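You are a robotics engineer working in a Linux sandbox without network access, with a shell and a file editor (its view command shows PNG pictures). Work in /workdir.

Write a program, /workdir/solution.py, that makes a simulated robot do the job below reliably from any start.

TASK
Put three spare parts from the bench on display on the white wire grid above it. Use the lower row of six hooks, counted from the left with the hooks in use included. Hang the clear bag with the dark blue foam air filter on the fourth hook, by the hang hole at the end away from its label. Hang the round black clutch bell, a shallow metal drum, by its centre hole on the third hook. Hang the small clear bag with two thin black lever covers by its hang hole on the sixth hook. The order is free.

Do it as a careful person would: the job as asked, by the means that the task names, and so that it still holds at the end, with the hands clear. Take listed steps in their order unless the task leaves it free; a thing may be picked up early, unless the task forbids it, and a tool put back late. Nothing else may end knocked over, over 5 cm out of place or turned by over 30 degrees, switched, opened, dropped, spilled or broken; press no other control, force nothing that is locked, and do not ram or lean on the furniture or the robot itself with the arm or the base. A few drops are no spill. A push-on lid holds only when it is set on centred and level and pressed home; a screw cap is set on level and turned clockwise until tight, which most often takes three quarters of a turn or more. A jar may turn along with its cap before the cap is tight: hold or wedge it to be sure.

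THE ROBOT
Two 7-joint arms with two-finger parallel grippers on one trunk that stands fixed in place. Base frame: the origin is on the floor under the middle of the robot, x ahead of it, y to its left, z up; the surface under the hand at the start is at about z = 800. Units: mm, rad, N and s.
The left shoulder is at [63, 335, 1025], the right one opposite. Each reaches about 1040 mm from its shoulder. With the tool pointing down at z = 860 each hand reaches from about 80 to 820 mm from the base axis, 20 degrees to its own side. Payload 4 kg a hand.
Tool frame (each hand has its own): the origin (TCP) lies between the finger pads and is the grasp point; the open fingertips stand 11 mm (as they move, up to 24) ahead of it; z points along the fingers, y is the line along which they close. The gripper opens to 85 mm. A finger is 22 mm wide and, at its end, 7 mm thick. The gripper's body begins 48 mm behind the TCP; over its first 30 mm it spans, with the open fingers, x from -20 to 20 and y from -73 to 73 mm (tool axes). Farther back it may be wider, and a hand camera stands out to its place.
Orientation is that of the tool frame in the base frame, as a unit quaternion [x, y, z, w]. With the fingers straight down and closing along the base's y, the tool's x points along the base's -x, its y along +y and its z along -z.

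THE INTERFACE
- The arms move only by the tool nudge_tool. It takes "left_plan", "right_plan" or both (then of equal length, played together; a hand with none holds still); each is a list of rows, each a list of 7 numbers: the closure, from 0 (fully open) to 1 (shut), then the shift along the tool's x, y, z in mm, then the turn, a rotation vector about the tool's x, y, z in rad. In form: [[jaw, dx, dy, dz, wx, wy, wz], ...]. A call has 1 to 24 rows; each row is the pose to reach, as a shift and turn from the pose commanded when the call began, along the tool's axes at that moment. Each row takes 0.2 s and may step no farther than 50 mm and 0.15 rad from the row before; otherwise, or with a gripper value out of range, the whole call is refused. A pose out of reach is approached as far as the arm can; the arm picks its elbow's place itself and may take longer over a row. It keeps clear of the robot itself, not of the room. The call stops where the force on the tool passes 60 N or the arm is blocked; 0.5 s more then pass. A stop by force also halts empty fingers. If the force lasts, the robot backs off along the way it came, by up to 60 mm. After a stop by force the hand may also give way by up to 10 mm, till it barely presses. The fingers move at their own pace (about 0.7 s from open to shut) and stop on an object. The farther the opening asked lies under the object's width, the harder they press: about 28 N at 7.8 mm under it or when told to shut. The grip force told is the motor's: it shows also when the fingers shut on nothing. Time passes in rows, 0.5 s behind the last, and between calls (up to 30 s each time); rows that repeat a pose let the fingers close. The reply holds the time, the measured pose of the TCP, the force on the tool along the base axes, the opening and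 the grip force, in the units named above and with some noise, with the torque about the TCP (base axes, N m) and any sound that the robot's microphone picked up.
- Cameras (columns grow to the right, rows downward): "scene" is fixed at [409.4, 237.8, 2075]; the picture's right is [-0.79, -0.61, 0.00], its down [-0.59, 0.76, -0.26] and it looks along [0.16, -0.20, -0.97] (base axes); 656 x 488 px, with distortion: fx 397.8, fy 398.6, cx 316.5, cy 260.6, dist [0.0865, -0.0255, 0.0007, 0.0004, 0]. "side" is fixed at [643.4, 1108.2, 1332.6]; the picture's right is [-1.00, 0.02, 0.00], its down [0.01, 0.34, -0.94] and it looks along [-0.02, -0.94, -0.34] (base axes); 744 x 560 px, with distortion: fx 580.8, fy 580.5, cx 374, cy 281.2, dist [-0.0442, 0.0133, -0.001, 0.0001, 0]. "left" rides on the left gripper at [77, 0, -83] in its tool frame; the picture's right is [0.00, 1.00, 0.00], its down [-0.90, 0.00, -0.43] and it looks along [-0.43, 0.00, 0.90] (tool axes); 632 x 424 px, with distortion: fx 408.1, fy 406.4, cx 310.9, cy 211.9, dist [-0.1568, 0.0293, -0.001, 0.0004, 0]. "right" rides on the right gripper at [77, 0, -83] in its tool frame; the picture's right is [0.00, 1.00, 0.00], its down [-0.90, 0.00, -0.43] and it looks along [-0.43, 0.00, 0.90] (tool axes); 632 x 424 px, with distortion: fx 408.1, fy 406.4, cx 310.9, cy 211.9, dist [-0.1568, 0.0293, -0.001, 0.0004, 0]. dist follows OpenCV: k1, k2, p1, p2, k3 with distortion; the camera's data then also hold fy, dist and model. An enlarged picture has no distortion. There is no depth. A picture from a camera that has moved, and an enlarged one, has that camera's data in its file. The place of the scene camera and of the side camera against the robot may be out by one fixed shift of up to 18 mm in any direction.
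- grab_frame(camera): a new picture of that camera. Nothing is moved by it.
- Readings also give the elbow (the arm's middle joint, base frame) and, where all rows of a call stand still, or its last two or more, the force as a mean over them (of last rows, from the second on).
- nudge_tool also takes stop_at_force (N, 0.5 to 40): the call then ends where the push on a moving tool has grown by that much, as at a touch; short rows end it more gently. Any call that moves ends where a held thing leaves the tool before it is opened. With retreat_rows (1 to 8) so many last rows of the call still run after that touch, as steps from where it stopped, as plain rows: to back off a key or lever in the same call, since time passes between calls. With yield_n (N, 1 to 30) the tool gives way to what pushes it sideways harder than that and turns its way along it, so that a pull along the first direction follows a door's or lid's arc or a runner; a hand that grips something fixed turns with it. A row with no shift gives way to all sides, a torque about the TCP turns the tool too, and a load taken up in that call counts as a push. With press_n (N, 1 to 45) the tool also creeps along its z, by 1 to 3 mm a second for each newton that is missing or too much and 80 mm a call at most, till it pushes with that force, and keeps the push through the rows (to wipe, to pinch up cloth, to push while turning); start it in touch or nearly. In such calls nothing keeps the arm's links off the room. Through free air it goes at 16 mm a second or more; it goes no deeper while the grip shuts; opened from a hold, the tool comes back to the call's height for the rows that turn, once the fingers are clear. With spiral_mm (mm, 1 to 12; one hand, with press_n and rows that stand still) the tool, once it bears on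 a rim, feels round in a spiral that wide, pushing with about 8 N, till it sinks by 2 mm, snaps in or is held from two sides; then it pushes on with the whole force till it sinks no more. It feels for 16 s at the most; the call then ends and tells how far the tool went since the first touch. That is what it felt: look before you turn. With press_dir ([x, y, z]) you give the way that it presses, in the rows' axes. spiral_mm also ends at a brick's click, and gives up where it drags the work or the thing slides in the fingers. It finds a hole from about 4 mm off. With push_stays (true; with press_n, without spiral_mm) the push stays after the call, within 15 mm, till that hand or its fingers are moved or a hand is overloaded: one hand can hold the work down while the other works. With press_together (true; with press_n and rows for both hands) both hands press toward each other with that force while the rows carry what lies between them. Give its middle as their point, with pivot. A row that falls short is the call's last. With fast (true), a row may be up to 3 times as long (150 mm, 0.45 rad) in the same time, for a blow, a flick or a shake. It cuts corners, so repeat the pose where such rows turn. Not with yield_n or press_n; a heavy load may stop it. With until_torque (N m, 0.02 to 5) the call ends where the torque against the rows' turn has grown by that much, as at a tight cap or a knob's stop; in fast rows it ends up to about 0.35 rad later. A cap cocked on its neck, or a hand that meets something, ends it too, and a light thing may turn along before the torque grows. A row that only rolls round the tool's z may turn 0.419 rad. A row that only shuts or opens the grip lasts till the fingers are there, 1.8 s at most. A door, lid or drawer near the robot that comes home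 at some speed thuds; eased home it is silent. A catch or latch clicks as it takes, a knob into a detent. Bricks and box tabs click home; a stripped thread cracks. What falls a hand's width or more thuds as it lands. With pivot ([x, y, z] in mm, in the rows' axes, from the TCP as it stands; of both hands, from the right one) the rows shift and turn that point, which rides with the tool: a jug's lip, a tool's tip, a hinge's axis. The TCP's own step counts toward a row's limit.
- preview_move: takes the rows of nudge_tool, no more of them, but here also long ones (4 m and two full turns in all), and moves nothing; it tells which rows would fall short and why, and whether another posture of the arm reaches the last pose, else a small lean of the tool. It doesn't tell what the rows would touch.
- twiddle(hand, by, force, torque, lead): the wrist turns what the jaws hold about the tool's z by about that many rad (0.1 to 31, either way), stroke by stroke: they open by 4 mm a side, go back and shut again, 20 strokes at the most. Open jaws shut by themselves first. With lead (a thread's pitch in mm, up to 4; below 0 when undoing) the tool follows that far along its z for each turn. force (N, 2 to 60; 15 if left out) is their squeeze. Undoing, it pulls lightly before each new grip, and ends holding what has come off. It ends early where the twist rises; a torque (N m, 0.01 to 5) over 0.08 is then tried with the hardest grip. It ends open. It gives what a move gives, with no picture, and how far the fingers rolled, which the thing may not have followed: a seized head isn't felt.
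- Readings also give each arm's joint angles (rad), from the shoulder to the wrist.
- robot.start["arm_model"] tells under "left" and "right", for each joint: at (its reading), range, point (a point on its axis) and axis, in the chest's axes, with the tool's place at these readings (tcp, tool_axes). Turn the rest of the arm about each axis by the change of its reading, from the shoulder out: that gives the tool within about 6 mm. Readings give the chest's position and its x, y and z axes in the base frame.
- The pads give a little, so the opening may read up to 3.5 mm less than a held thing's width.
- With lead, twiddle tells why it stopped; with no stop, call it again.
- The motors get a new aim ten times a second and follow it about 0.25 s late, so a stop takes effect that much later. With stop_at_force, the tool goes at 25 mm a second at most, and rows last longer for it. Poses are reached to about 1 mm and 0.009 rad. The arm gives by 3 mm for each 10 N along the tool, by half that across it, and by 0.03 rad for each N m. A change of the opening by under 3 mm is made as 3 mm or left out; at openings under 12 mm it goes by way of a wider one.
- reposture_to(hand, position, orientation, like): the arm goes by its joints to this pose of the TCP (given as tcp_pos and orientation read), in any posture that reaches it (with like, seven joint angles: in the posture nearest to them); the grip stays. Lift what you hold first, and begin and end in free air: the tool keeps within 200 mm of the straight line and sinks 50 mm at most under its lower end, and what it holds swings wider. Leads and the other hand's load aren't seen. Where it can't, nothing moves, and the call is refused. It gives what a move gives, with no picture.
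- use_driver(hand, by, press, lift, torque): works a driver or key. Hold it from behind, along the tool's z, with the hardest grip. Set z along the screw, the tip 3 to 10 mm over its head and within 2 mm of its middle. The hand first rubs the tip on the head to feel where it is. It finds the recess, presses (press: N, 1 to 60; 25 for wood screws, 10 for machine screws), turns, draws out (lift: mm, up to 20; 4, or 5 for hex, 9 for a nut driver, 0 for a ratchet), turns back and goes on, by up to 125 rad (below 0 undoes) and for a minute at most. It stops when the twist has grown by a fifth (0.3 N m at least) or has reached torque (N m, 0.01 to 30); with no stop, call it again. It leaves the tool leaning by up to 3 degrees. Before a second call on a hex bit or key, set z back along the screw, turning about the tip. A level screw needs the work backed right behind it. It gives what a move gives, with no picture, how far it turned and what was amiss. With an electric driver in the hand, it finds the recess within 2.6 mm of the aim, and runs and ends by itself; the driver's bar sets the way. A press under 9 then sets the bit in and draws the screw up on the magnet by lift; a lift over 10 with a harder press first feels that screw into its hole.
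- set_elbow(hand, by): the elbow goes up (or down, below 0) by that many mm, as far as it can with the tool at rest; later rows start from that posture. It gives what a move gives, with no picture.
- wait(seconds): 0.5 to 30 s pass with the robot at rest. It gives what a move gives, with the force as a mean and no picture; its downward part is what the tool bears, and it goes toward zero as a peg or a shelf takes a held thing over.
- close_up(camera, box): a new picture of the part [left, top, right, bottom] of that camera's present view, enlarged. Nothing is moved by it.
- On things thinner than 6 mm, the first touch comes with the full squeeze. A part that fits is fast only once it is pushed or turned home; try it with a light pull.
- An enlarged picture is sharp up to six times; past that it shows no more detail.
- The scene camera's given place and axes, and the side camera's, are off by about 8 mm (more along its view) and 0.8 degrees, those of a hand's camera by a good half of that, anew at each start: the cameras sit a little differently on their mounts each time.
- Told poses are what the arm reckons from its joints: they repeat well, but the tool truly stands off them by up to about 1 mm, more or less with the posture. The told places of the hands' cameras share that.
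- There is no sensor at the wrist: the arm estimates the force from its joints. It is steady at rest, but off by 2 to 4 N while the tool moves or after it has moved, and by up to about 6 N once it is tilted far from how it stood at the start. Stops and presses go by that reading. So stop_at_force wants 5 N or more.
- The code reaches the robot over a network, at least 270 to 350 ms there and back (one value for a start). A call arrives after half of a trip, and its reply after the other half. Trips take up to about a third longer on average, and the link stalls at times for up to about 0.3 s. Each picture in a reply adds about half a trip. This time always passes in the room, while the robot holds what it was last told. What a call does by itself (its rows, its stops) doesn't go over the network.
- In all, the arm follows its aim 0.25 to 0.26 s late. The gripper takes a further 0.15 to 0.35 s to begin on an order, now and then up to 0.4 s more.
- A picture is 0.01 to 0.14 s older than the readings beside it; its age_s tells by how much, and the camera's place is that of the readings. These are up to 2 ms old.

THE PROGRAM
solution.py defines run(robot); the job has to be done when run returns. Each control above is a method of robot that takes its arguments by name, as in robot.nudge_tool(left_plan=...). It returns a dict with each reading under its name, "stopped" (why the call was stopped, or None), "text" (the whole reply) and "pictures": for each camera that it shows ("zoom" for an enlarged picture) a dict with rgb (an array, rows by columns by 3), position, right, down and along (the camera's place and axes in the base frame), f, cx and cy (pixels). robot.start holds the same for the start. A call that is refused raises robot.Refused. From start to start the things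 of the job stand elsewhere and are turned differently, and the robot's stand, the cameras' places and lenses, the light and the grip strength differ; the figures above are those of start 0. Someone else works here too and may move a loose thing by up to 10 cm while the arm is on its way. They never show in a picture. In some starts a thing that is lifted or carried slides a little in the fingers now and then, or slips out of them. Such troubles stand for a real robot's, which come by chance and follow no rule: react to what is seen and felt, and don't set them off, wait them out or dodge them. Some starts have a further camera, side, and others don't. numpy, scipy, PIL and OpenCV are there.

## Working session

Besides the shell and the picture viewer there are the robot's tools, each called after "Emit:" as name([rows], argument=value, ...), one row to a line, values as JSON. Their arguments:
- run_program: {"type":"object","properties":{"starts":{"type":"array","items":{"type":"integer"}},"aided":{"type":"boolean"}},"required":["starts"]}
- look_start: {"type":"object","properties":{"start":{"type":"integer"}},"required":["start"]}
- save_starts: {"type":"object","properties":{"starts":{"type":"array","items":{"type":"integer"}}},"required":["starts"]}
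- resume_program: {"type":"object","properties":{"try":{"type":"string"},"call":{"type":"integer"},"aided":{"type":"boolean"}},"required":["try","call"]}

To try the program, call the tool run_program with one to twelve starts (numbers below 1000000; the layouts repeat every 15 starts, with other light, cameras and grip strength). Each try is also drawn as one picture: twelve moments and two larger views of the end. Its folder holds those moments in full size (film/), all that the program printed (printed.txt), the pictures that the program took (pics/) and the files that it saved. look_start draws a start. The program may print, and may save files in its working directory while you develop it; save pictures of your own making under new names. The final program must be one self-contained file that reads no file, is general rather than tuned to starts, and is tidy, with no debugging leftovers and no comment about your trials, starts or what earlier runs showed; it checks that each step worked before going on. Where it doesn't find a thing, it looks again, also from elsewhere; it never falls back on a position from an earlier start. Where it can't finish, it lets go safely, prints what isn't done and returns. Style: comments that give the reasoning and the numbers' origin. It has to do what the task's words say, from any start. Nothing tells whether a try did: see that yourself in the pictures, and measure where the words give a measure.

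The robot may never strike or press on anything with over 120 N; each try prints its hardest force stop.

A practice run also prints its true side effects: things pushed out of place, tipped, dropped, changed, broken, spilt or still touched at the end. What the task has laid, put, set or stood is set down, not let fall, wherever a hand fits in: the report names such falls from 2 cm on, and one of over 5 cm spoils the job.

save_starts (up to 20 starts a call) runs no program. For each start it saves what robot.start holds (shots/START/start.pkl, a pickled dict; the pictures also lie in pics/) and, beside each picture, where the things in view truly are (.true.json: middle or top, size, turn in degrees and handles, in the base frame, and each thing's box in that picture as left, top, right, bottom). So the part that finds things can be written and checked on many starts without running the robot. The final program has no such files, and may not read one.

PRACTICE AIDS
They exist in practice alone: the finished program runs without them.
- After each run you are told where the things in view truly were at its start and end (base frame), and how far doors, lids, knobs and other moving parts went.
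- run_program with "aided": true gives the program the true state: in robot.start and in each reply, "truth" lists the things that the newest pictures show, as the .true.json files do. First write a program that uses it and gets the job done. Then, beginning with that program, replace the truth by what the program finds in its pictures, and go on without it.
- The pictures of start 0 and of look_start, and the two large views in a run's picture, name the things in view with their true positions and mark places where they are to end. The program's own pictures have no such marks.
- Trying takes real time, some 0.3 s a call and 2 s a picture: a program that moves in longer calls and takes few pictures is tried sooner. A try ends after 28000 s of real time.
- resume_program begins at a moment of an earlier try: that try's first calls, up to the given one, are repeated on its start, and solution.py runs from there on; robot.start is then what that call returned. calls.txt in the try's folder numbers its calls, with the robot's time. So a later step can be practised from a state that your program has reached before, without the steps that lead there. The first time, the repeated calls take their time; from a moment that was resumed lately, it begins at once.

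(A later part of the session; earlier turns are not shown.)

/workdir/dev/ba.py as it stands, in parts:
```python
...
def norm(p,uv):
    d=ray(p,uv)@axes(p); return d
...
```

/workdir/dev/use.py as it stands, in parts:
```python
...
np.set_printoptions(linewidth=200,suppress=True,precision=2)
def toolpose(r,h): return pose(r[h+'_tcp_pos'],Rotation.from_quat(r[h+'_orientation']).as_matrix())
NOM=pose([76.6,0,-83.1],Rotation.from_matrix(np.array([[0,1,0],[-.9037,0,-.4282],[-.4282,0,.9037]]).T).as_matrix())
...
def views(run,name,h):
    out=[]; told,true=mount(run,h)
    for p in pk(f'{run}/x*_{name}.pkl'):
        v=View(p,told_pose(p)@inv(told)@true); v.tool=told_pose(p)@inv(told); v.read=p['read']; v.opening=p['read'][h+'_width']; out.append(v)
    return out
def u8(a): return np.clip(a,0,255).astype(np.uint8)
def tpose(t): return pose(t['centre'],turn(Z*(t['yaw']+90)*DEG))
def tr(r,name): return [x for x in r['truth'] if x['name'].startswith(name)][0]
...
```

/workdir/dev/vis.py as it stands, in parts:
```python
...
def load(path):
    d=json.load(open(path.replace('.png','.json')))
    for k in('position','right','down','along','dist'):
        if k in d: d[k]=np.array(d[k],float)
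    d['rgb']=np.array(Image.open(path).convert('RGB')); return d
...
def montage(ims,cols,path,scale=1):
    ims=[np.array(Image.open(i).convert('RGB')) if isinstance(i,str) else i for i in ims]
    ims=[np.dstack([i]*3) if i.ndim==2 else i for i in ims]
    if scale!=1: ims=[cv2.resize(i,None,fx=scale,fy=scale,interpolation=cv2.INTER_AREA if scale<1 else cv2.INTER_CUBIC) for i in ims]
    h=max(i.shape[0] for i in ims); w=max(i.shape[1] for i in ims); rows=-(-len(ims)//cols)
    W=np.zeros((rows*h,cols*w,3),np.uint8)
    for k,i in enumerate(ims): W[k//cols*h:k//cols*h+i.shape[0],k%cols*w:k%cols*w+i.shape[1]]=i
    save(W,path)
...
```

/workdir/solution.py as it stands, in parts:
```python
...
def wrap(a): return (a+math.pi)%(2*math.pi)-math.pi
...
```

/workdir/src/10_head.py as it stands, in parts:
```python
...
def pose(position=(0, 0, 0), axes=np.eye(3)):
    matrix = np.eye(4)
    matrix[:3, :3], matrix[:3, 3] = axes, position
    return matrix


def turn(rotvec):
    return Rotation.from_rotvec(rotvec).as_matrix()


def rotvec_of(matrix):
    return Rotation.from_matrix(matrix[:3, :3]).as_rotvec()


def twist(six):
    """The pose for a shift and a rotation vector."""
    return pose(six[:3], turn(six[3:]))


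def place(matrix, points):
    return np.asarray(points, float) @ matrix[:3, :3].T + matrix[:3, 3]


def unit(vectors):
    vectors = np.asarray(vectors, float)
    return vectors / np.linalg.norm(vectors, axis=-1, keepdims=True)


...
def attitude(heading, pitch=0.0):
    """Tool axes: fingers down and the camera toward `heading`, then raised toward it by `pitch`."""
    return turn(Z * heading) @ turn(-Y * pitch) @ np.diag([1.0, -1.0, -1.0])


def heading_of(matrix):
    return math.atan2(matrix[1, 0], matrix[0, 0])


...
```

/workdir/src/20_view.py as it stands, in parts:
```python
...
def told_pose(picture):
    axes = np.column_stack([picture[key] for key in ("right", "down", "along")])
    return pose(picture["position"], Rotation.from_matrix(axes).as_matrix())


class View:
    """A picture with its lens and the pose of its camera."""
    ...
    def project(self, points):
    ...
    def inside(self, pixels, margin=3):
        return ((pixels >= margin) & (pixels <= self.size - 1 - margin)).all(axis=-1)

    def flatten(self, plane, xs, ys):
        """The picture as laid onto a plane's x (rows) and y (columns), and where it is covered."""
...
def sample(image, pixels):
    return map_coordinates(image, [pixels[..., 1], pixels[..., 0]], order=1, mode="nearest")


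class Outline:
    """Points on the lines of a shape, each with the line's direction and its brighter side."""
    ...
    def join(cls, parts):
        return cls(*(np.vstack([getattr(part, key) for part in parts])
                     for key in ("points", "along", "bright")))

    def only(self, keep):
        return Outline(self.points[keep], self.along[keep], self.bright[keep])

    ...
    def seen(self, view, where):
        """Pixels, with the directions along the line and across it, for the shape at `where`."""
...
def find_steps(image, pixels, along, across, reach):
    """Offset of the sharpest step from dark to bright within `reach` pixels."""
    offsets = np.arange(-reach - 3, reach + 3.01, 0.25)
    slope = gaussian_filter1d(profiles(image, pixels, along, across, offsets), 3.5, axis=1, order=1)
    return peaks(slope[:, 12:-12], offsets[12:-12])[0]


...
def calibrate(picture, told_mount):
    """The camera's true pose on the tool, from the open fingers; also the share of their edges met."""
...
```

View /tmp/a.png

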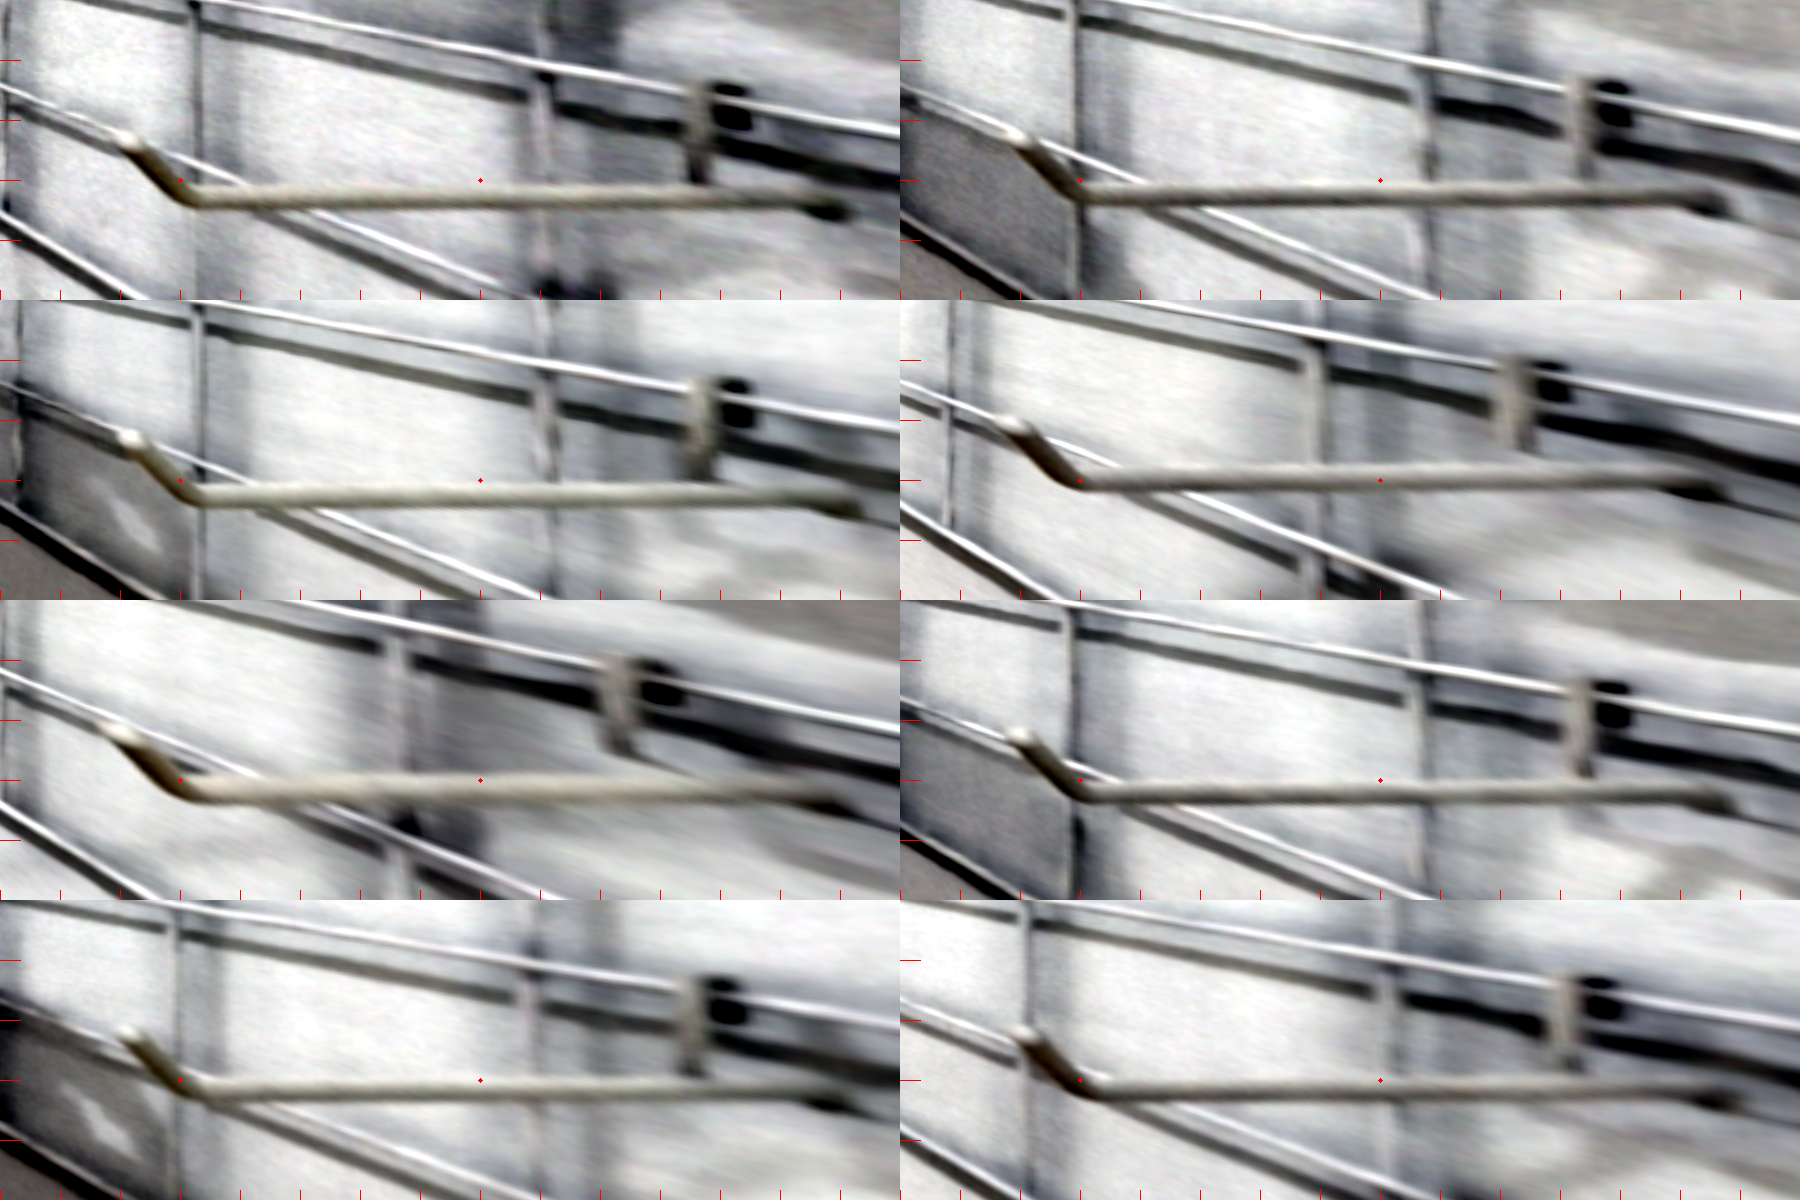

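```bash
cd /workdir/dev; cat > /tmp/t.py <<'EOF'
exec(open('/workdir/dev/use.py').read())
out=[]
for s,nm,h,k in((0,'wall_left','left',1),(3,'wall_right','right',1),(8,'wall_left','left',2),(6,'hook_left','left',3)):
    v=views(f'/workdir/runs/006_start{s}',nm,h)[k]; a=cv2.GaussianBlur(v.rgb,(0,0),1.)+10
    y=np.log((a[...,0]+a[...,1])/2/a[...,2]); y-=np.median(y[:200])
    out+=[u8(v.rgb[:280]),u8(100+y*1800)[:280]]
montage(out,2,'/tmp/a.png',1.3)
EOF
python3 /tmp/t.py
```

```text
(no output)
```

View /tmp/a.png

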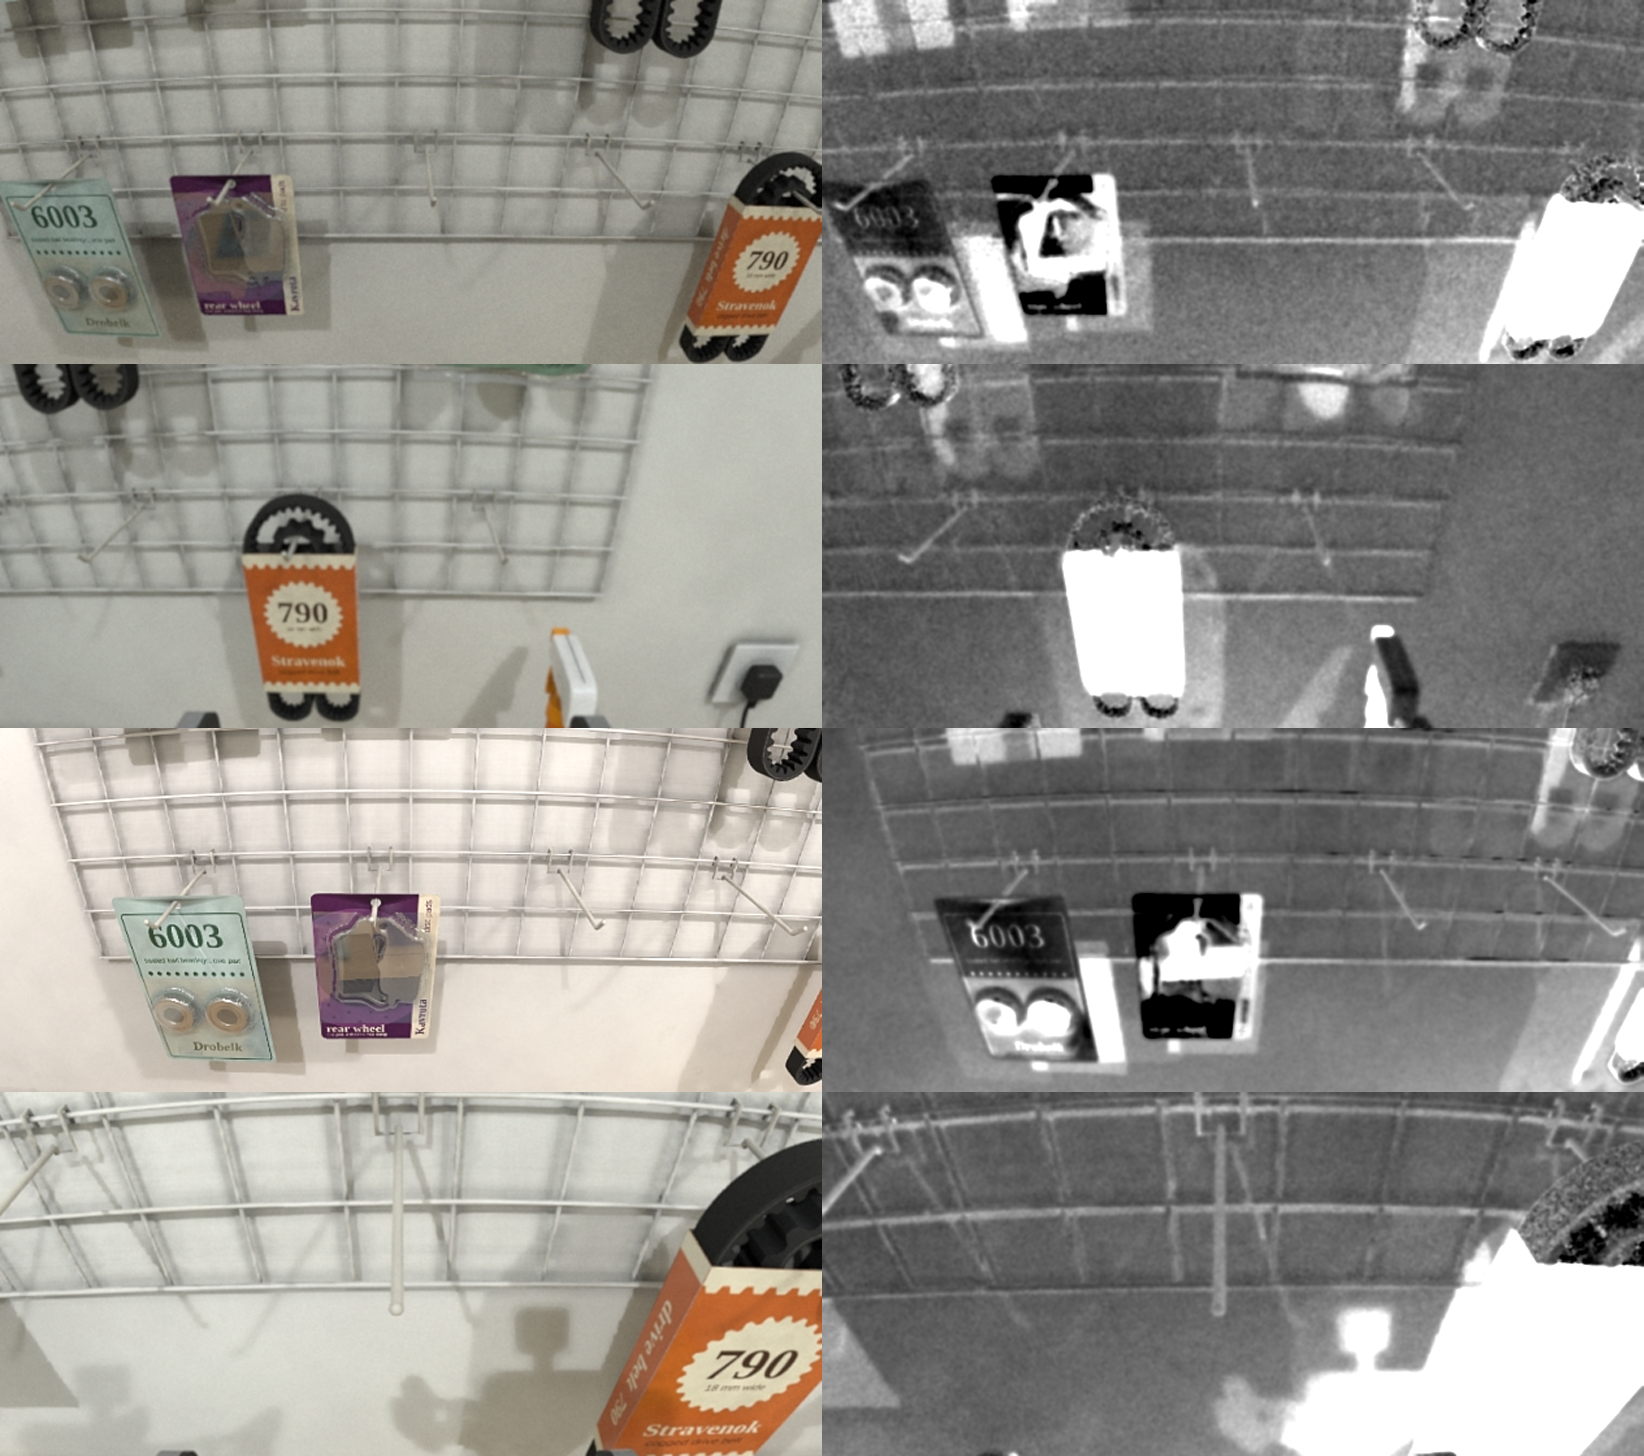

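```bash
cd /workdir/dev; cat > /tmp/t.py <<'EOF'
exec(open('/workdir/dev/use.py').read())
out=[]
run='/workdir/runs/006_start3'
v=views(run,'filter_top','left')[0]; out.append(u8(v.flatten(tpose(tr(v.read,'air')),np.arange(115,-115,-.25),np.arange(62,-62,-.25))[0]))
run='/workdir/runs/006_start8'
v=views(run,'cal_left','left')[4]; out.append(u8(v.flatten(tpose(tr(v.read,'air')),np.arange(115,-115,-.25),np.arange(62,-62,-.25))[0]))
v=views(run,'lever_top','right')[0]; out.append(u8(v.flatten(tpose(tr(v.read,'lever')),np.arange(80,-80,-1/6),np.arange(40,-40,-1/6))[0]))
v=views(run,'bell','left')[0]; out.append(u8(255*(v.flatten(pose(tr(v.read,'clutch')['centre'])@pose([0,0,12]),np.arange(80,-80,-1/6),np.arange(47,-47,-1/6))[0]/255)**.5))
montage(out,4,'/tmp/a.png',.8)
EOF
python3 /tmp/t.py
```

```text
(no output)
```

View /tmp/a.png

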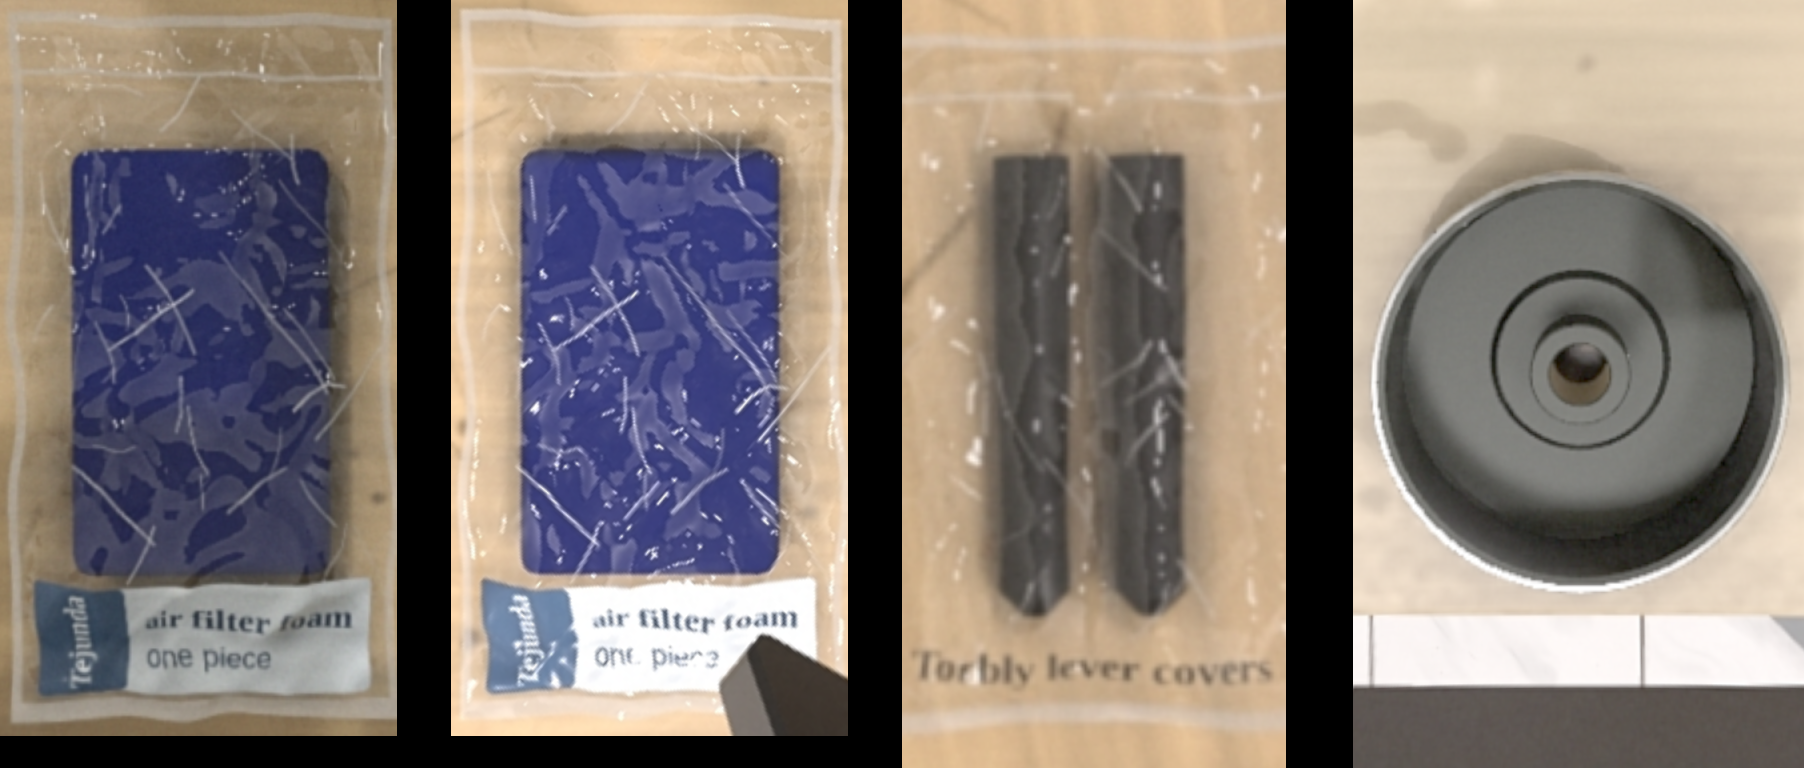

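```bash
cd /workdir/src; cat > 30_shapes.py <<'EOF'
# ------------------------------------------------------------------ fitting the parts

def silhouette(corners, eye, spacing=2.0):
    """The outline of a convex solid as it is seen from `eye`."""
    centre = corners.mean(axis=0)
    ahead = unit(centre - eye)
    right = unit(np.cross(ahead, np.eye(3)[np.abs(ahead).argmin()]))
    local = (corners - eye) @ np.column_stack([right, np.cross(ahead, right), ahead])
    flat = (1000 * local[:, :2] / local[:, 2:]).astype(np.float32)
    ring = corners[cv2.convexHull(flat, returnPoints=False).ravel()]
    sides = np.roll(ring, -1, axis=0) - ring
    lengths = np.linalg.norm(sides, axis=1)
    ends = np.cumsum(lengths)
    marks = np.arange(spacing / 2, ends[-1], spacing)
    k = np.searchsorted(ends, marks)
    along = sides[k] / lengths[k, None]
    points = ring[k] + along * (marks - ends[k] + lengths[k])[:, None]
    outward = unit(np.cross(along, points - eye))
    return Outline(points, along, outward * np.sign(((points - centre) * outward).sum(axis=1))[:, None])


def circle(count):
    angles = np.linspace(0, 2 * math.pi, count, endpoint=False)
    return np.cos(angles), np.sin(angles)


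def rounded_slab(middle, half_length, half_width, half_height, radius):
    cos, sin = circle(32)
    x = middle + np.sign(cos + sin * -1e-3) * (half_length - radius) + radius * cos
    y = np.sign(sin + cos * 1e-3) * (half_width - radius) + radius * sin
    return np.vstack([np.column_stack([x, y, np.full(32, z)]) for z in (-half_height, half_height)])


def rod(y, sections):
    """A solid of revolution along x, from (x, radius) pairs."""
    cos, sin = circle(48)
    return np.vstack([np.column_stack([np.full(48, x), y + r * cos, r * sin]) for x, r in sections])


def behind_fingers(view, points):
    """Which points the fingers may hide: each is taken as a box a little larger than it is."""
    to_tool = inv(view.tool)
    eye, points = place(to_tool, view.eye), place(to_tool, points)
    path = eye + np.linspace(0.3, 0.99, 60)[:, None, None] * (points - eye)
    out = np.abs(path[..., 1]) - view.opening / 2
    tip = fingertip(view.opening)
    pad = (np.abs(path[..., 0]) < 12.5) & (out > -1.0) & (out < 15) & (path[..., 2] < tip + 1)
    link = (np.abs(path[..., 0]) < 21) & (out > -1.0) & (path[..., 2] < tip - 33)
    return (pad | link).any(axis=0)


def fingertip(opening):
    """How far the tips stand ahead of the TCP: they swing forward from 11 to 24 mm as they shut."""
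    return 24 - 13 * (opening / 85) ** 2.5


def visible_outline(part, view, where):
    outline = part.outline(place(inv(where), view.eye))
    points = place(where, outline.points)
    return outline.only(view.inside(view.project(points), 6) & ~behind_fingers(view, points))


def shade_of(view):
    """Red and green alone set the blue foam off best; the logarithm evens out shadows."""
    return np.log(view.rgb[..., :2].mean(axis=2) + 25)


def best_shift(part, view, where, shifts):
    """Of the given twists of `where`, the one that puts most contrast across the part's outline."""
    outline = visible_outline(part, view, where)
    if len(outline.points) < 12:
        return where
    across = outline.seen(view, where)[2]
    turned = np.einsum("kij,nj->kni", turn(shifts[:, 3:]), outline.points) + shifts[:, None, :3]
    spots = view.project(place(where, turned))
    shade = cv2.GaussianBlur(shade_of(view), (0, 0), 1.5)
    contrast = sample(shade, spots + 3.5 * across) - sample(shade, spots - 3.5 * across)
    return where @ twist(shifts[np.clip(contrast, -0.3, 0.4).mean(axis=1).argmax()])


def twists(**ranges):
    """All combinations of the given values of x, y, z, rx, ry and rz."""
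    axes = [ranges.get(name, [0.0]) for name in ("x", "y", "z", "rx", "ry", "rz")]
    return np.stack(np.meshgrid(*axes, indexing="ij"), axis=-1).reshape(-1, 6)


def fit_part(part, views, guess, spread, reaches=(8, 5, 3, 2)):
    """Pull the part's outline onto the edges in the views.

    `spread` tells how far each of the six degrees of freedom may be from the guess.
    Returns the pose and the share of the outline that lies on an edge.
    """
    spread, offset = np.asarray(spread, float), np.zeros(6)
    for reach in reaches:
        where, matches = guess @ twist(offset), []
        for view in views:
            outline = visible_outline(part, view, where)
            if len(outline.points) < 12:
                return guess, 0.0
            pixels, along, across = outline.seen(view, where)
            steps = find_steps(shade_of(view), pixels, along, across, reach)
            matches.append((view, outline.points, pixels + across * steps[:, None], across))

        def misfit(six):
            moved = guess @ twist(six)
            errors = [((view.project(place(moved, points)) - found) * across).sum(axis=1)
                      for view, points, found, across in matches]
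            return np.concatenate(errors)

        def cost(six):
            # Cauchy's loss for the edges, since creases and glints in the film give false ones.
            error = misfit(six) / (0.25 * reach)
            return np.r_[np.sign(error) * np.sqrt(np.log1p(error ** 2)), six / spread]

        offset = least_squares(cost, offset, x_scale=[1, 1, 1, 0.01, 0.01, 0.01]).x
    return guess @ twist(offset), np.mean(np.abs(misfit(offset)) < 0.8)


EOF
cd /workdir/dev; cat > shape.py <<'EOF'
exec(open('/workdir/dev/use.py').read())
class P:
    def __init__(s,f,m): s.f=f; s.m=np.array(m,float)
    def outline(s,eye): return s.f(s.m,eye)
def foam(m,eye): return silhouette(rounded_slab(*m),eye)
def covers(m,eye): return Outline.join([silhouette(rod(y,[(m[0],m[3]),(m[1],m[3]),(m[2],m[4])]),eye) for y in m[5:7]])
def bell(m,eye):
    c,s=circle(120); o=np.column_stack([c,s,0*c]); return Outline(o*m[0]+[0,0,m[1]],np.column_stack([-s,c,0*c]),o)
def learn(part,data,free):
    # data: list of (views, true pose)
    for it in range(4):
        obs=[]
        for vs,T in data:
            for v in vs:
                W,q=fit_part(part,[v],T,[1.5,1.5,.7,.003,.003,.01]); obs.append((v,T,W,q))
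        # linearise: edge offsets against parameter changes
        rows=[];rhs=[];n=len(obs);k=len(part.m)
        for i,(v,T,W,q) in enumerate(obs):
            ol=visible_outline(part,v,W); px,al,ac=ol.seen(v,W); st=find_steps(shade_of(v),px,al,ac,2.5); J=np.zeros((len(px),k+6*n))
            for j in free:
                m=part.m.copy(); m[j]+=.3; o2=part.f(m,place(inv(W),v.eye)); p2,a2,c2=o2.seen(v,W)
                nn=np.linalg.norm(px[:,None]-p2[None],axis=2).argmin(1); J[:,j]=((p2[nn]-px)*unit(c2[nn]+ac)).sum(1)/.3
            for j in range(6):
                e=np.eye(6)[j]*(.1 if j<3 else .001); J[:,k+6*i+j]=((v.project(place(W@twist(e),ol.points))-px)*ac).sum(1)/e[j]
            w=1/np.sqrt(1+(st/.6)**2)/1.5; rows.append(J*w[:,None]); rhs.append(st*w)
            d=inv(T)@W; sg=np.array([.8,.8,.7,.003,.003,.008]); Jp=np.zeros((6,k+6*n)); Jp[:,k+6*i:k+6*i+6]=np.diag(1/sg); rows.append(Jp); rhs.append(-np.r_[d[:3,3],rotvec_of(d)]/sg)
        Jp=np.zeros((k,k+6*n)); Jp[:,:k]=np.eye(k)/2; rows.append(Jp); rhs.append(np.zeros(k))
        x=np.linalg.lstsq(np.vstack(rows),np.concatenate(rhs),rcond=None)[0]; part.m=part.m+x[:k]; print(part.m,np.mean([o[3] for o in obs]))
    for v,T,W,q in obs: d=inv(T)@W; print('   ',os.path.basename(v.picture['file']),d[:3,3],rotvec_of(d)/DEG,round(q,2))
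if __name__=='__main__':
    runs=[f'/workdir/runs/006_start{s}' for s in(0,3,6,8)]
    def data(h,key,names,dz=0):
        out=[]
        for r in runs:
            vs=[v for n in names for v in views(r,n,h)]; T=tpose(tr(vs[0].read,key)); T[2,3]=dz; out.append((vs,T))
        return out
    learn(P(foam,[1,65,39,8,5]),data('left','air',['filter_*[pr]'],808.4),range(5))
    learn(P(covers,[47.5,-41,-48,7.5,2,12,-11]),data('right','lever',['lever_*[pr]'],808),range(7))
    learn(P(bell,[42,12]),data('left','clutch',['bell'],812),[0])
EOF
python3 shape.py
```

```text
[ 1.81 64.76 38.92  6.3   6.08] 0.8060043866313568
[ 2.11 64.94 39.15  5.11  6.59] 0.8537874342733982
[ 2.15 65.17 39.34  4.27  6.67] 0.8666360833041403
[ 2.16 65.33 39.47  3.7   6.72] 0.8714835471622018
    x11_filter_top.pkl [-0.42 -0.53 -0.14] [-0.03  0.    0.02] 0.93
    x12_filter_near.pkl [-0.3  -0.44 -0.71] [ 0.09 -0.1   0.07] 0.85
    x11_filter_top.pkl [-0.01 -0.78  0.85] [-0.01  0.1   0.41] 0.79
    x12_filter_near.pkl [-0.14 -0.76 -0.24] [-0.02 -0.04  0.4 ] 0.89
    x11_filter_top.pkl [-0.37 -0.23 -0.38] [-0.   -0.03  0.02] 0.94
    x12_filter_near.pkl [ 0.97 -0.26 -0.56] [-0.03  0.04  0.04] 0.79
    x11_filter_top.pkl [ 0.33 -0.57  0.6 ] [-0.03 -0.03  0.06] 0.93
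    x12_filter_near.pkl [-0.1  -0.3  -0.39] [ 0.04 -0.17  0.12] 0.86
[ 47.55 -41.8  -47.41   7.53   2.61  12.04 -11.44] 0.48392543237677177
[ 47.48 -41.97 -47.19   7.56   2.89  12.21 -11.53] 0.5858712872490042
[ 47.46 -41.99 -47.04   7.6    3.08  12.3  -11.61] 0.6415994027406824
[ 47.44 -41.97 -46.95   7.61   3.23  12.34 -11.67] 0.6517718470782542
    x15_lever_top.pkl [ 1.13 -0.37  0.59] [-0.01 -0.07 -0.3 ] 0.74
    x16_lever_near.pkl [ 1.14 -0.68  0.7 ] [ 0.01 -0.37 -0.4 ] 0.57
    x15_lever_top.pkl [ 0.18  1.16 -0.41] [-0.01 -0.09  0.07] 0.7
    x16_lever_near.pkl [0.13 0.82 0.33] [ 0.   -0.28  0.06] 0.58
    x15_lever_top.pkl [-1.   -1.06 -0.2 ] [ 0.01 -0.1   0.19] 0.64
    x16_lever_near.pkl [-1.15 -0.93  0.68] [-0.01 -0.37  0.06] 0.63
    x15_lever_top.pkl [-0.14  0.46  0.08] [ 0.01 -0.09  0.48] 0.72
    x16_lever_near.pkl [-0.12  0.45  1.11] [ 0.12 -0.26  0.42] 0.63
[42.17 12.  ] 0.9916666666666667
[42.17 12.  ] 0.9916666666666667
[42.17 12.  ] 0.9916666666666667
[42.17 12.  ] 0.9916666666666667
    x14_bell.pkl [-0.52  0.6  -0.22] [-0.03  0.06 -0.  ] 1.0
    x14_bell.pkl [ 0.19 -0.02 -0.07] [-0.    0.03 -0.  ] 1.0
    x14_bell.pkl [ 0.1  -0.05 -0.34] [ 0.04 -0.04 -0.  ] 0.97
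    x14_bell.pkl [-0.54  0.1   0.55] [0.01 0.04 0.  ] 1.0
```

```bash
cd /workdir/src; cat > 50_arm.py <<'EOF'
# ------------------------------------------------------------------ the arms

class Arm:
    """One arm with its gripper and camera. Both arms share the newest readings."""

    def __init__(self, robot, side, readings):
        self.robot, self.side, self.readings = robot, side, readings
        self.sign = 1 if side == "left" else -1
        self.shoulder = np.array([63.0, 335.0 * self.sign, 1025.0])
        self.closure = 0.0
        self.told_mount = inv(self.pose) @ told_pose(robot.start["pictures"][side])
        self.mount = self.told_mount

    @property
    def pose(self):
        axes = Rotation.from_quat(self.readings[self.side + "_orientation"]).as_matrix()
        return pose(self.readings[self.side + "_tcp_pos"], axes)

    @property
    def opening(self):
        return self.readings[self.side + "_width"]

    def view_of(self, picture):
        tool = told_pose(picture) @ inv(self.told_mount)
        view = View(picture, tool @ self.mount)
        view.tool, view.opening = tool, self.opening
        return view

    def look(self):
        return self.view_of(self.robot.grab_frame(camera=self.side)["pictures"][self.side])

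    def look_closely(self, points, margin=25):
        """An enlarged picture round some points."""
        picture = self.robot.start["pictures"][self.side]
        view = View(picture, self.pose @ self.mount)
        pixels = view.project(points)
        low, high = pixels.min(axis=0) - margin, pixels.max(axis=0) + margin
        half = min(np.max((high - low) / view.size), 1) * view.size / 2
        middle = np.clip((low + high) / 2, half, view.size - half)
        box = [int(round(value)) for value in (*(middle - half), *(middle + half))]
        return self.view_of(self.robot.close_up(camera=self.side, box=box)["pictures"]["zoom"])

    def play(self, poses, **options):
        """Go through the poses, one a row. Returns why the arm stopped short, or None."""
        # 20 rows of at most 0.14 rad stay under half a turn, where a rotation vector is unique.
        for first in range(0, len(poses), 20):
            steps = [inv(self.pose) @ target for target in poses[first:first + 20]]
            rows = [[self.closure, *step[:3, 3].tolist(), *rotvec_of(step).tolist()] for step in steps]
            reply = self.robot.nudge_tool(**{self.side + "_plan": rows}, **options)
            self.readings.update(reply)
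            if reply["stopped"]:
                return reply["stopped"]
        return None

    def line(self, target, step=35.0, start=None):
        """Poses along the straight way to the target."""
        start = self.pose if start is None else start
        distance, angle = gap(start, target)
        count = max(1, math.ceil(distance / step), math.ceil(angle / min(0.12, step / 150)))
        spin = rotvec_of(inv(start) @ target)
        return [pose(start[:3, 3] + (target[:3, 3] - start[:3, 3]) * share,
                     start[:3, :3] @ turn(spin * share)) for share in np.arange(1, count + 1) / count]

    def move(self, target, step=35.0, **options):
        return self.play(self.line(target, step), **options)

    def settle(self, target, within=0.3, tries=4):
        """Correct the millimetre by which a move may miss."""
        for _ in range(tries):
            distance, angle = gap(self.pose, target)
            if distance < within and angle < 0.004:
                break
            self.move(target)

    def grip(self, opening):
        self.closure = float(np.clip(1 - opening / 85, 0, 1))
        self.play([self.pose] * 2)

    def bearing(self, target):
        """Direction from the shoulder to the wrist, which lies 310 mm behind the TCP."""
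        wrist = place(target, [0, 0, -310]) - self.shoulder
        return math.atan2(wrist[1], wrist[0])

    def reposture(self, target, like):
        reply = self.robot.reposture_to(
            hand=self.side, position=target[:3, 3].tolist(), like=[float(q) for q in like],
            orientation=Rotation.from_matrix(target[:3, :3]).as_quat().tolist())
        self.readings.update(reply)
        return reply["stopped"]

    def over_bench(self, target):
        """Go to a pose with the fingers down, elbow up and the last joint taking the heading."""
        bearing = self.bearing(target)
        roll = np.clip(wrap(heading_of(target) - bearing), -2.9, 2.9)
        return self.reposture(target, [-self.sign * bearing, 0.5, 0, 1.5, 0, 1.1, -self.sign * roll])

    def before_grid(self, target):
        """Go to a pose that faces the wall with the elbow swung out, so that the wrist stays bent."""
        return self.reposture(target, [-self.sign * self.bearing(target) - 0.6, 0.7, -1.0, 1.7, 1.9, 0.9, -1.4])


EOF
cd /workdir; cat > dev/dbg.py <<'EOF'

# ---- development only
import pickle, builtins
_n=[0]; _log=open('log.txt','w')
np.set_printoptions(linewidth=200,suppress=True,precision=2)
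def log(*a): print(*a,file=_log,flush=True)
def keep(v,name,arm=None):
    _n[0]+=1
    pickle.dump(dict(picture=v.picture,camera=v.camera,tool=v.tool,opening=v.opening,read={k:x for k,x in arm.readings.items() if k not in('pictures','text')} if arm else None),open(f'v{_n[0]:03d}_{name}.pkl','wb'))
    return v
def tr(r,name): return [x for x in r['truth'] if x['name'].startswith(name)][0]
def tpose(t): return pose(t['centre'],turn(Z*(t['yaw']+90)*DEG))
_play=Arm.play
def play(self,poses,**o):
    r=_play(self,poses,**o); d=inv(poses[-1])@self.pose
    log('  play',self.side,'t',self.readings['t'],len(poses),poses[-1][:3,3],'err',self.pose[:3,3]-poses[-1][:3,3],rotvec_of(d)/DEG,r and r[:70],'F',self.readings[self.side+'_ft_force'],'w',self.opening,'q',np.array(self.readings[self.side+'_joint angles']))
    return r
Arm.play=play
_rep=Arm.reposture
def rep(self,t,like):
    r=_rep(self,t,like); log('  repo',self.side,'t',self.readings['t'],t[:3,3],'err',self.pose[:3,3]-t[:3,3],r,'like',np.array(like),'q',np.array(self.readings[self.side+'_joint angles']),'elbow',self.readings[self.side+'_elbow'])
    return r
Arm.reposture=rep
EOF
cat >> dev/use.py <<'EOF'
def vs(pattern):
    out=[]
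    for f in sorted(glob.glob('/workdir/runs/'+pattern+'.pkl')):
        d=pickle.load(open(f,'rb')); v=View(d['picture'],d['camera']); v.tool=d['tool']; v.opening=d['opening']; v.read=d['read']; v.file=f[14:]; out.append(v)
    return out
def in_tool(v):
    w=View(v.picture,inv(v.tool)@v.camera); w.tool=np.eye(4); w.opening=v.opening; w.file=v.file; w.read=v.read; return w
EOF
cat > dev/exp1.py <<'EOF'
def run(robot):
    rd=dict(robot.start); L=Arm(robot,'left',rd); R=Arm(robot,'right',rd)
    for a in(L,R): a.mount,q=calibrate(robot.start['pictures'][a.side],a.told_mount)
    T={k:tpose(tr(robot.start,k)) for k in('air','lever','clutch')}
    H={k:np.array(tr(robot.start,n)['top'])+[-48.5,0,-1.8] for k,n in(('clutch','third'),('air','fourth'),('lever','sixth'))}
    park=lambda a: a.over_bench(pose([380,a.sign*480,1100],attitude(0)))
    park(R)
    for a,k,gx,hole,op,sq in((L,'air',40,[58,0,12],85,60),(L,'clutch',0,[0,0,20],42,0),(R,'lever',0,[58,0,21],60,0)):
        A=attitude(0,65*DEG); tip=H[k]+[-10,0,9]
        at=lambda p: pose(tip-A@np.array(p,float),A)
        stage=at([hole[0],0,200]); a.before_grid(stage)
        for p in([50,55,50],[50,-55,50],[55,0,45],[10,0,60]):
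            a.move(at(p)); keep(a.look(),k+'_hook',a); keep(a.look_closely([tip,H[k],H[k]+[45,0,0]]),k+'_hookz',a)
        t=at([55,0,40]); a.move(t); a.settle(t,.15)
        for i in range(1,5): a.move(at([55,0,40-2*i]))
        a.move(stage)
        G=T[k]@pose([gx,0,0],attitude(0)) if k!='clutch' else pose(T[k][:3,3],attitude(0))
        up=lambda z: pose([*G[:2,3],z],G[:3,:3])
        a.over_bench(up(1050)); a.move(up(880)); a.grip(op); keep(a.look(),k+'_over',a)
        a.move(up(845)); a.settle(up(845))
        a.move(up(815),step=10,stop_at_force=6) if k!='clutch' else a.move(up(822),step=10,stop_at_force=6)
        z=a.pose[2,3]
        if k!='air': a.move(up(z+(4 if k=='lever' else 3)))
        keep(a.look(),k+'_down',a); a.grip(sq); keep(a.look(),k+'_held',a)
        a.move(up(860),step=15); keep(a.look(),k+'_held',a)
        a.move(up(1050)); keep(a.look(),k+'_held',a)
        rd.update(robot.wait(seconds=10)); keep(a.look(),k+'_held',a)
        a.before_grid(stage); keep(a.look(),k+'_held',a)
        a.move(at([hole[0],0,hole[2]+40])); keep(a.look(),k+'_held',a); keep(a.look_closely(place(a.pose,[[hole[0]+12,-25,hole[2]],[hole[0]-20,25,hole[2]]])),k+'_heldz',a)
        a.move(stage); a.over_bench(up(1050)); keep(a.look(),k+'_held',a)
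        a.move(up(z+15)); a.move(up(z),step=10,stop_at_force=6); a.grip(op); a.move(up(1050)); a.grip(85)
        if k=='clutch': park(L)
EOF
cat src/*.py dev/dbg.py dev/exp1.py > solution.py
```

```text
(no output)
```

Emit:
run_program(starts=[0,6], aided=true)

```text
start 0: the program ran to its end; ended at 289 s after 166 calls; force stops 0; side effects: none; picture: runs/007_start0/film.png
truly, at the start (base frame, mm): air filter pack middle [546.0, 310.0, 808.0], turned -90.0 degrees; fourth lower bench hook top [980.0, 75.0, 1130.0], turned -90.0 degrees; clutch bell middle [331.0, 458.0, 812.0], turned 50.0 degrees; third lower bench hook top [980.0, 225.0, 1130.0], turned -90.0 degrees; lever cover pack middle [322.0, -79.0, 808.0], turned -111.0 degrees; sixth lower bench hook top [980.0, -225.0, 1130.0], turned -90.0 degrees
truly, at the end (base frame, mm): air filter pack middle [470.0, 300.0, 808.0], turned -92.0 degrees; fourth lower bench hook top [980.0, 75.0, 1130.0], turned -90.0 degrees; clutch bell middle [326.0, 458.0, 812.0], turned 45.0 degrees; third lower bench hook top [980.0, 225.0, 1130.0], turned -90.0 degrees; lever cover pack middle [315.0, -106.0, 808.0], turned -98.0 degrees; sixth lower bench hook top [980.0, -225.0, 1130.0], turned -90.0 degrees; front brake pad pack middle [557.0, 456.0, 805.0], turned -87.0 degrees; bearing pack middle [549.0, 609.0, 806.0], turned -93.0 degrees; 743 drive belt pack middle [587.0, 161.0, 811.0], turned -83.0 degrees; microfibre cloth middle [690.0, -111.0, 805.0], its own corners [[679.0, -66.0, 808.0], [535.0, -234.0, 811.0], [822.0, -256.0, 804.0], [830.0, 30.0, 804.0]], 91% lying open; stock slip pad middle [525.0, 780.0, 804.0], turned -87.0 degrees
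truly, parts that move: degreaser spray bottle trigger turns from 0 (shut) to 20 (open) degrees: -0 at the start, -0 to -0 on the way, -0 at the end; plugs drawer slides from 0 (shut) to 330 (open) mm: 0 at the start, 0 to 0 on the way, 0 at the end; brakes drawer slides from 0 (shut) to 330 (open) mm: 0 at the start, 0 to 0 on the way, 0 at the end; tester power switch turns from -12 (shut) to 12 (open) degrees: -12 at the start, -12 to -12 on the way, -12 at the end; test button slides from 0 (shut) to 4 (open) mm: -0 at the start, -0 to -0 on the way, -0 at the end; sundries drawer slides from 0 (shut) to 330 (open) mm: 0 at the start, 0 to 0 on the way, 0 at the end

start 6: the program ran to its end; ended at 315 s after 169 calls; force stops 0; side effects: none; picture: runs/007_start6/film.png
truly, at the start (base frame, mm): air filter pack middle [623.0, 260.0, 808.0], turned -90.0 degrees; fourth lower bench hook top [1030.0, 25.0, 1130.0], turned -90.0 degrees; clutch bell middle [486.0, 42.0, 812.0], turned -166.0 degrees; third lower bench hook top [1030.0, 175.0, 1130.0], turned -90.0 degrees; lever cover pack middle [421.0, -134.0, 808.0], turned 86.0 degrees; sixth lower bench hook top [1030.0, -275.0, 1130.0], turned -90.0 degrees
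truly, at the end (base frame, mm): air filter pack middle [542.0, 287.0, 808.0], turned -88.0 degrees; fourth lower bench hook top [1030.0, 25.0, 1130.0], turned -90.0 degrees; clutch bell middle [486.0, 42.0, 812.0], turned -166.0 degrees; third lower bench hook top [1030.0, 175.0, 1130.0], turned -90.0 degrees; lever cover pack middle [422.0, -134.0, 808.0], turned 86.0 degrees; sixth lower bench hook top [1030.0, -275.0, 1130.0], turned -90.0 degrees; bearing pack middle [626.0, 559.0, 806.0], turned -93.0 degrees; front brake pad pack middle [634.0, 406.0, 805.0], turned -87.0 degrees; microfibre cloth middle [740.0, -161.0, 805.0], its own corners [[729.0, -116.0, 808.0], [585.0, -284.0, 811.0], [872.0, -306.0, 804.0], [880.0, -20.0, 804.0]], 91% lying open; 743 drive belt pack middle [664.0, 111.0, 811.0], turned -83.0 degrees; plugs drawer middle [493.0, 100.0, 679.0], slid to 0.0 (shut 0.0, open 330.0); stock slip pad middle [602.0, 730.0, 804.0], turned -87.0 degrees; brakes drawer middle [493.0, 581.0, 679.0], slid to 0.0 (shut 0.0, open 330.0)
truly, parts that move: sundries drawer slides from 0 (shut) to 330 (open) mm: 0 at the start, 0 to 0 on the way, 0 at the end; degreaser spray bottle trigger turns from 0 (shut) to 20 (open) degrees: -0 at the start, -0 to -0 on the way, -0 at the end; plugs drawer slides from 0 (shut) to 330 (open) mm: 0 at the start, 0 to 0 on the way, 0 at the end; brakes drawer slides from 0 (shut) to 330 (open) mm: 0 at the start, 0 to 0 on the way, 0 at the end; tester power switch turns from -12 (shut) to 12 (open) degrees: -12 at the start, -12 to -12 on the way, -12 at the end; test button slides from 0 (shut) to 4 (open) mm: -0 at the start, -0 to -0 on the way, -0 at the end
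```

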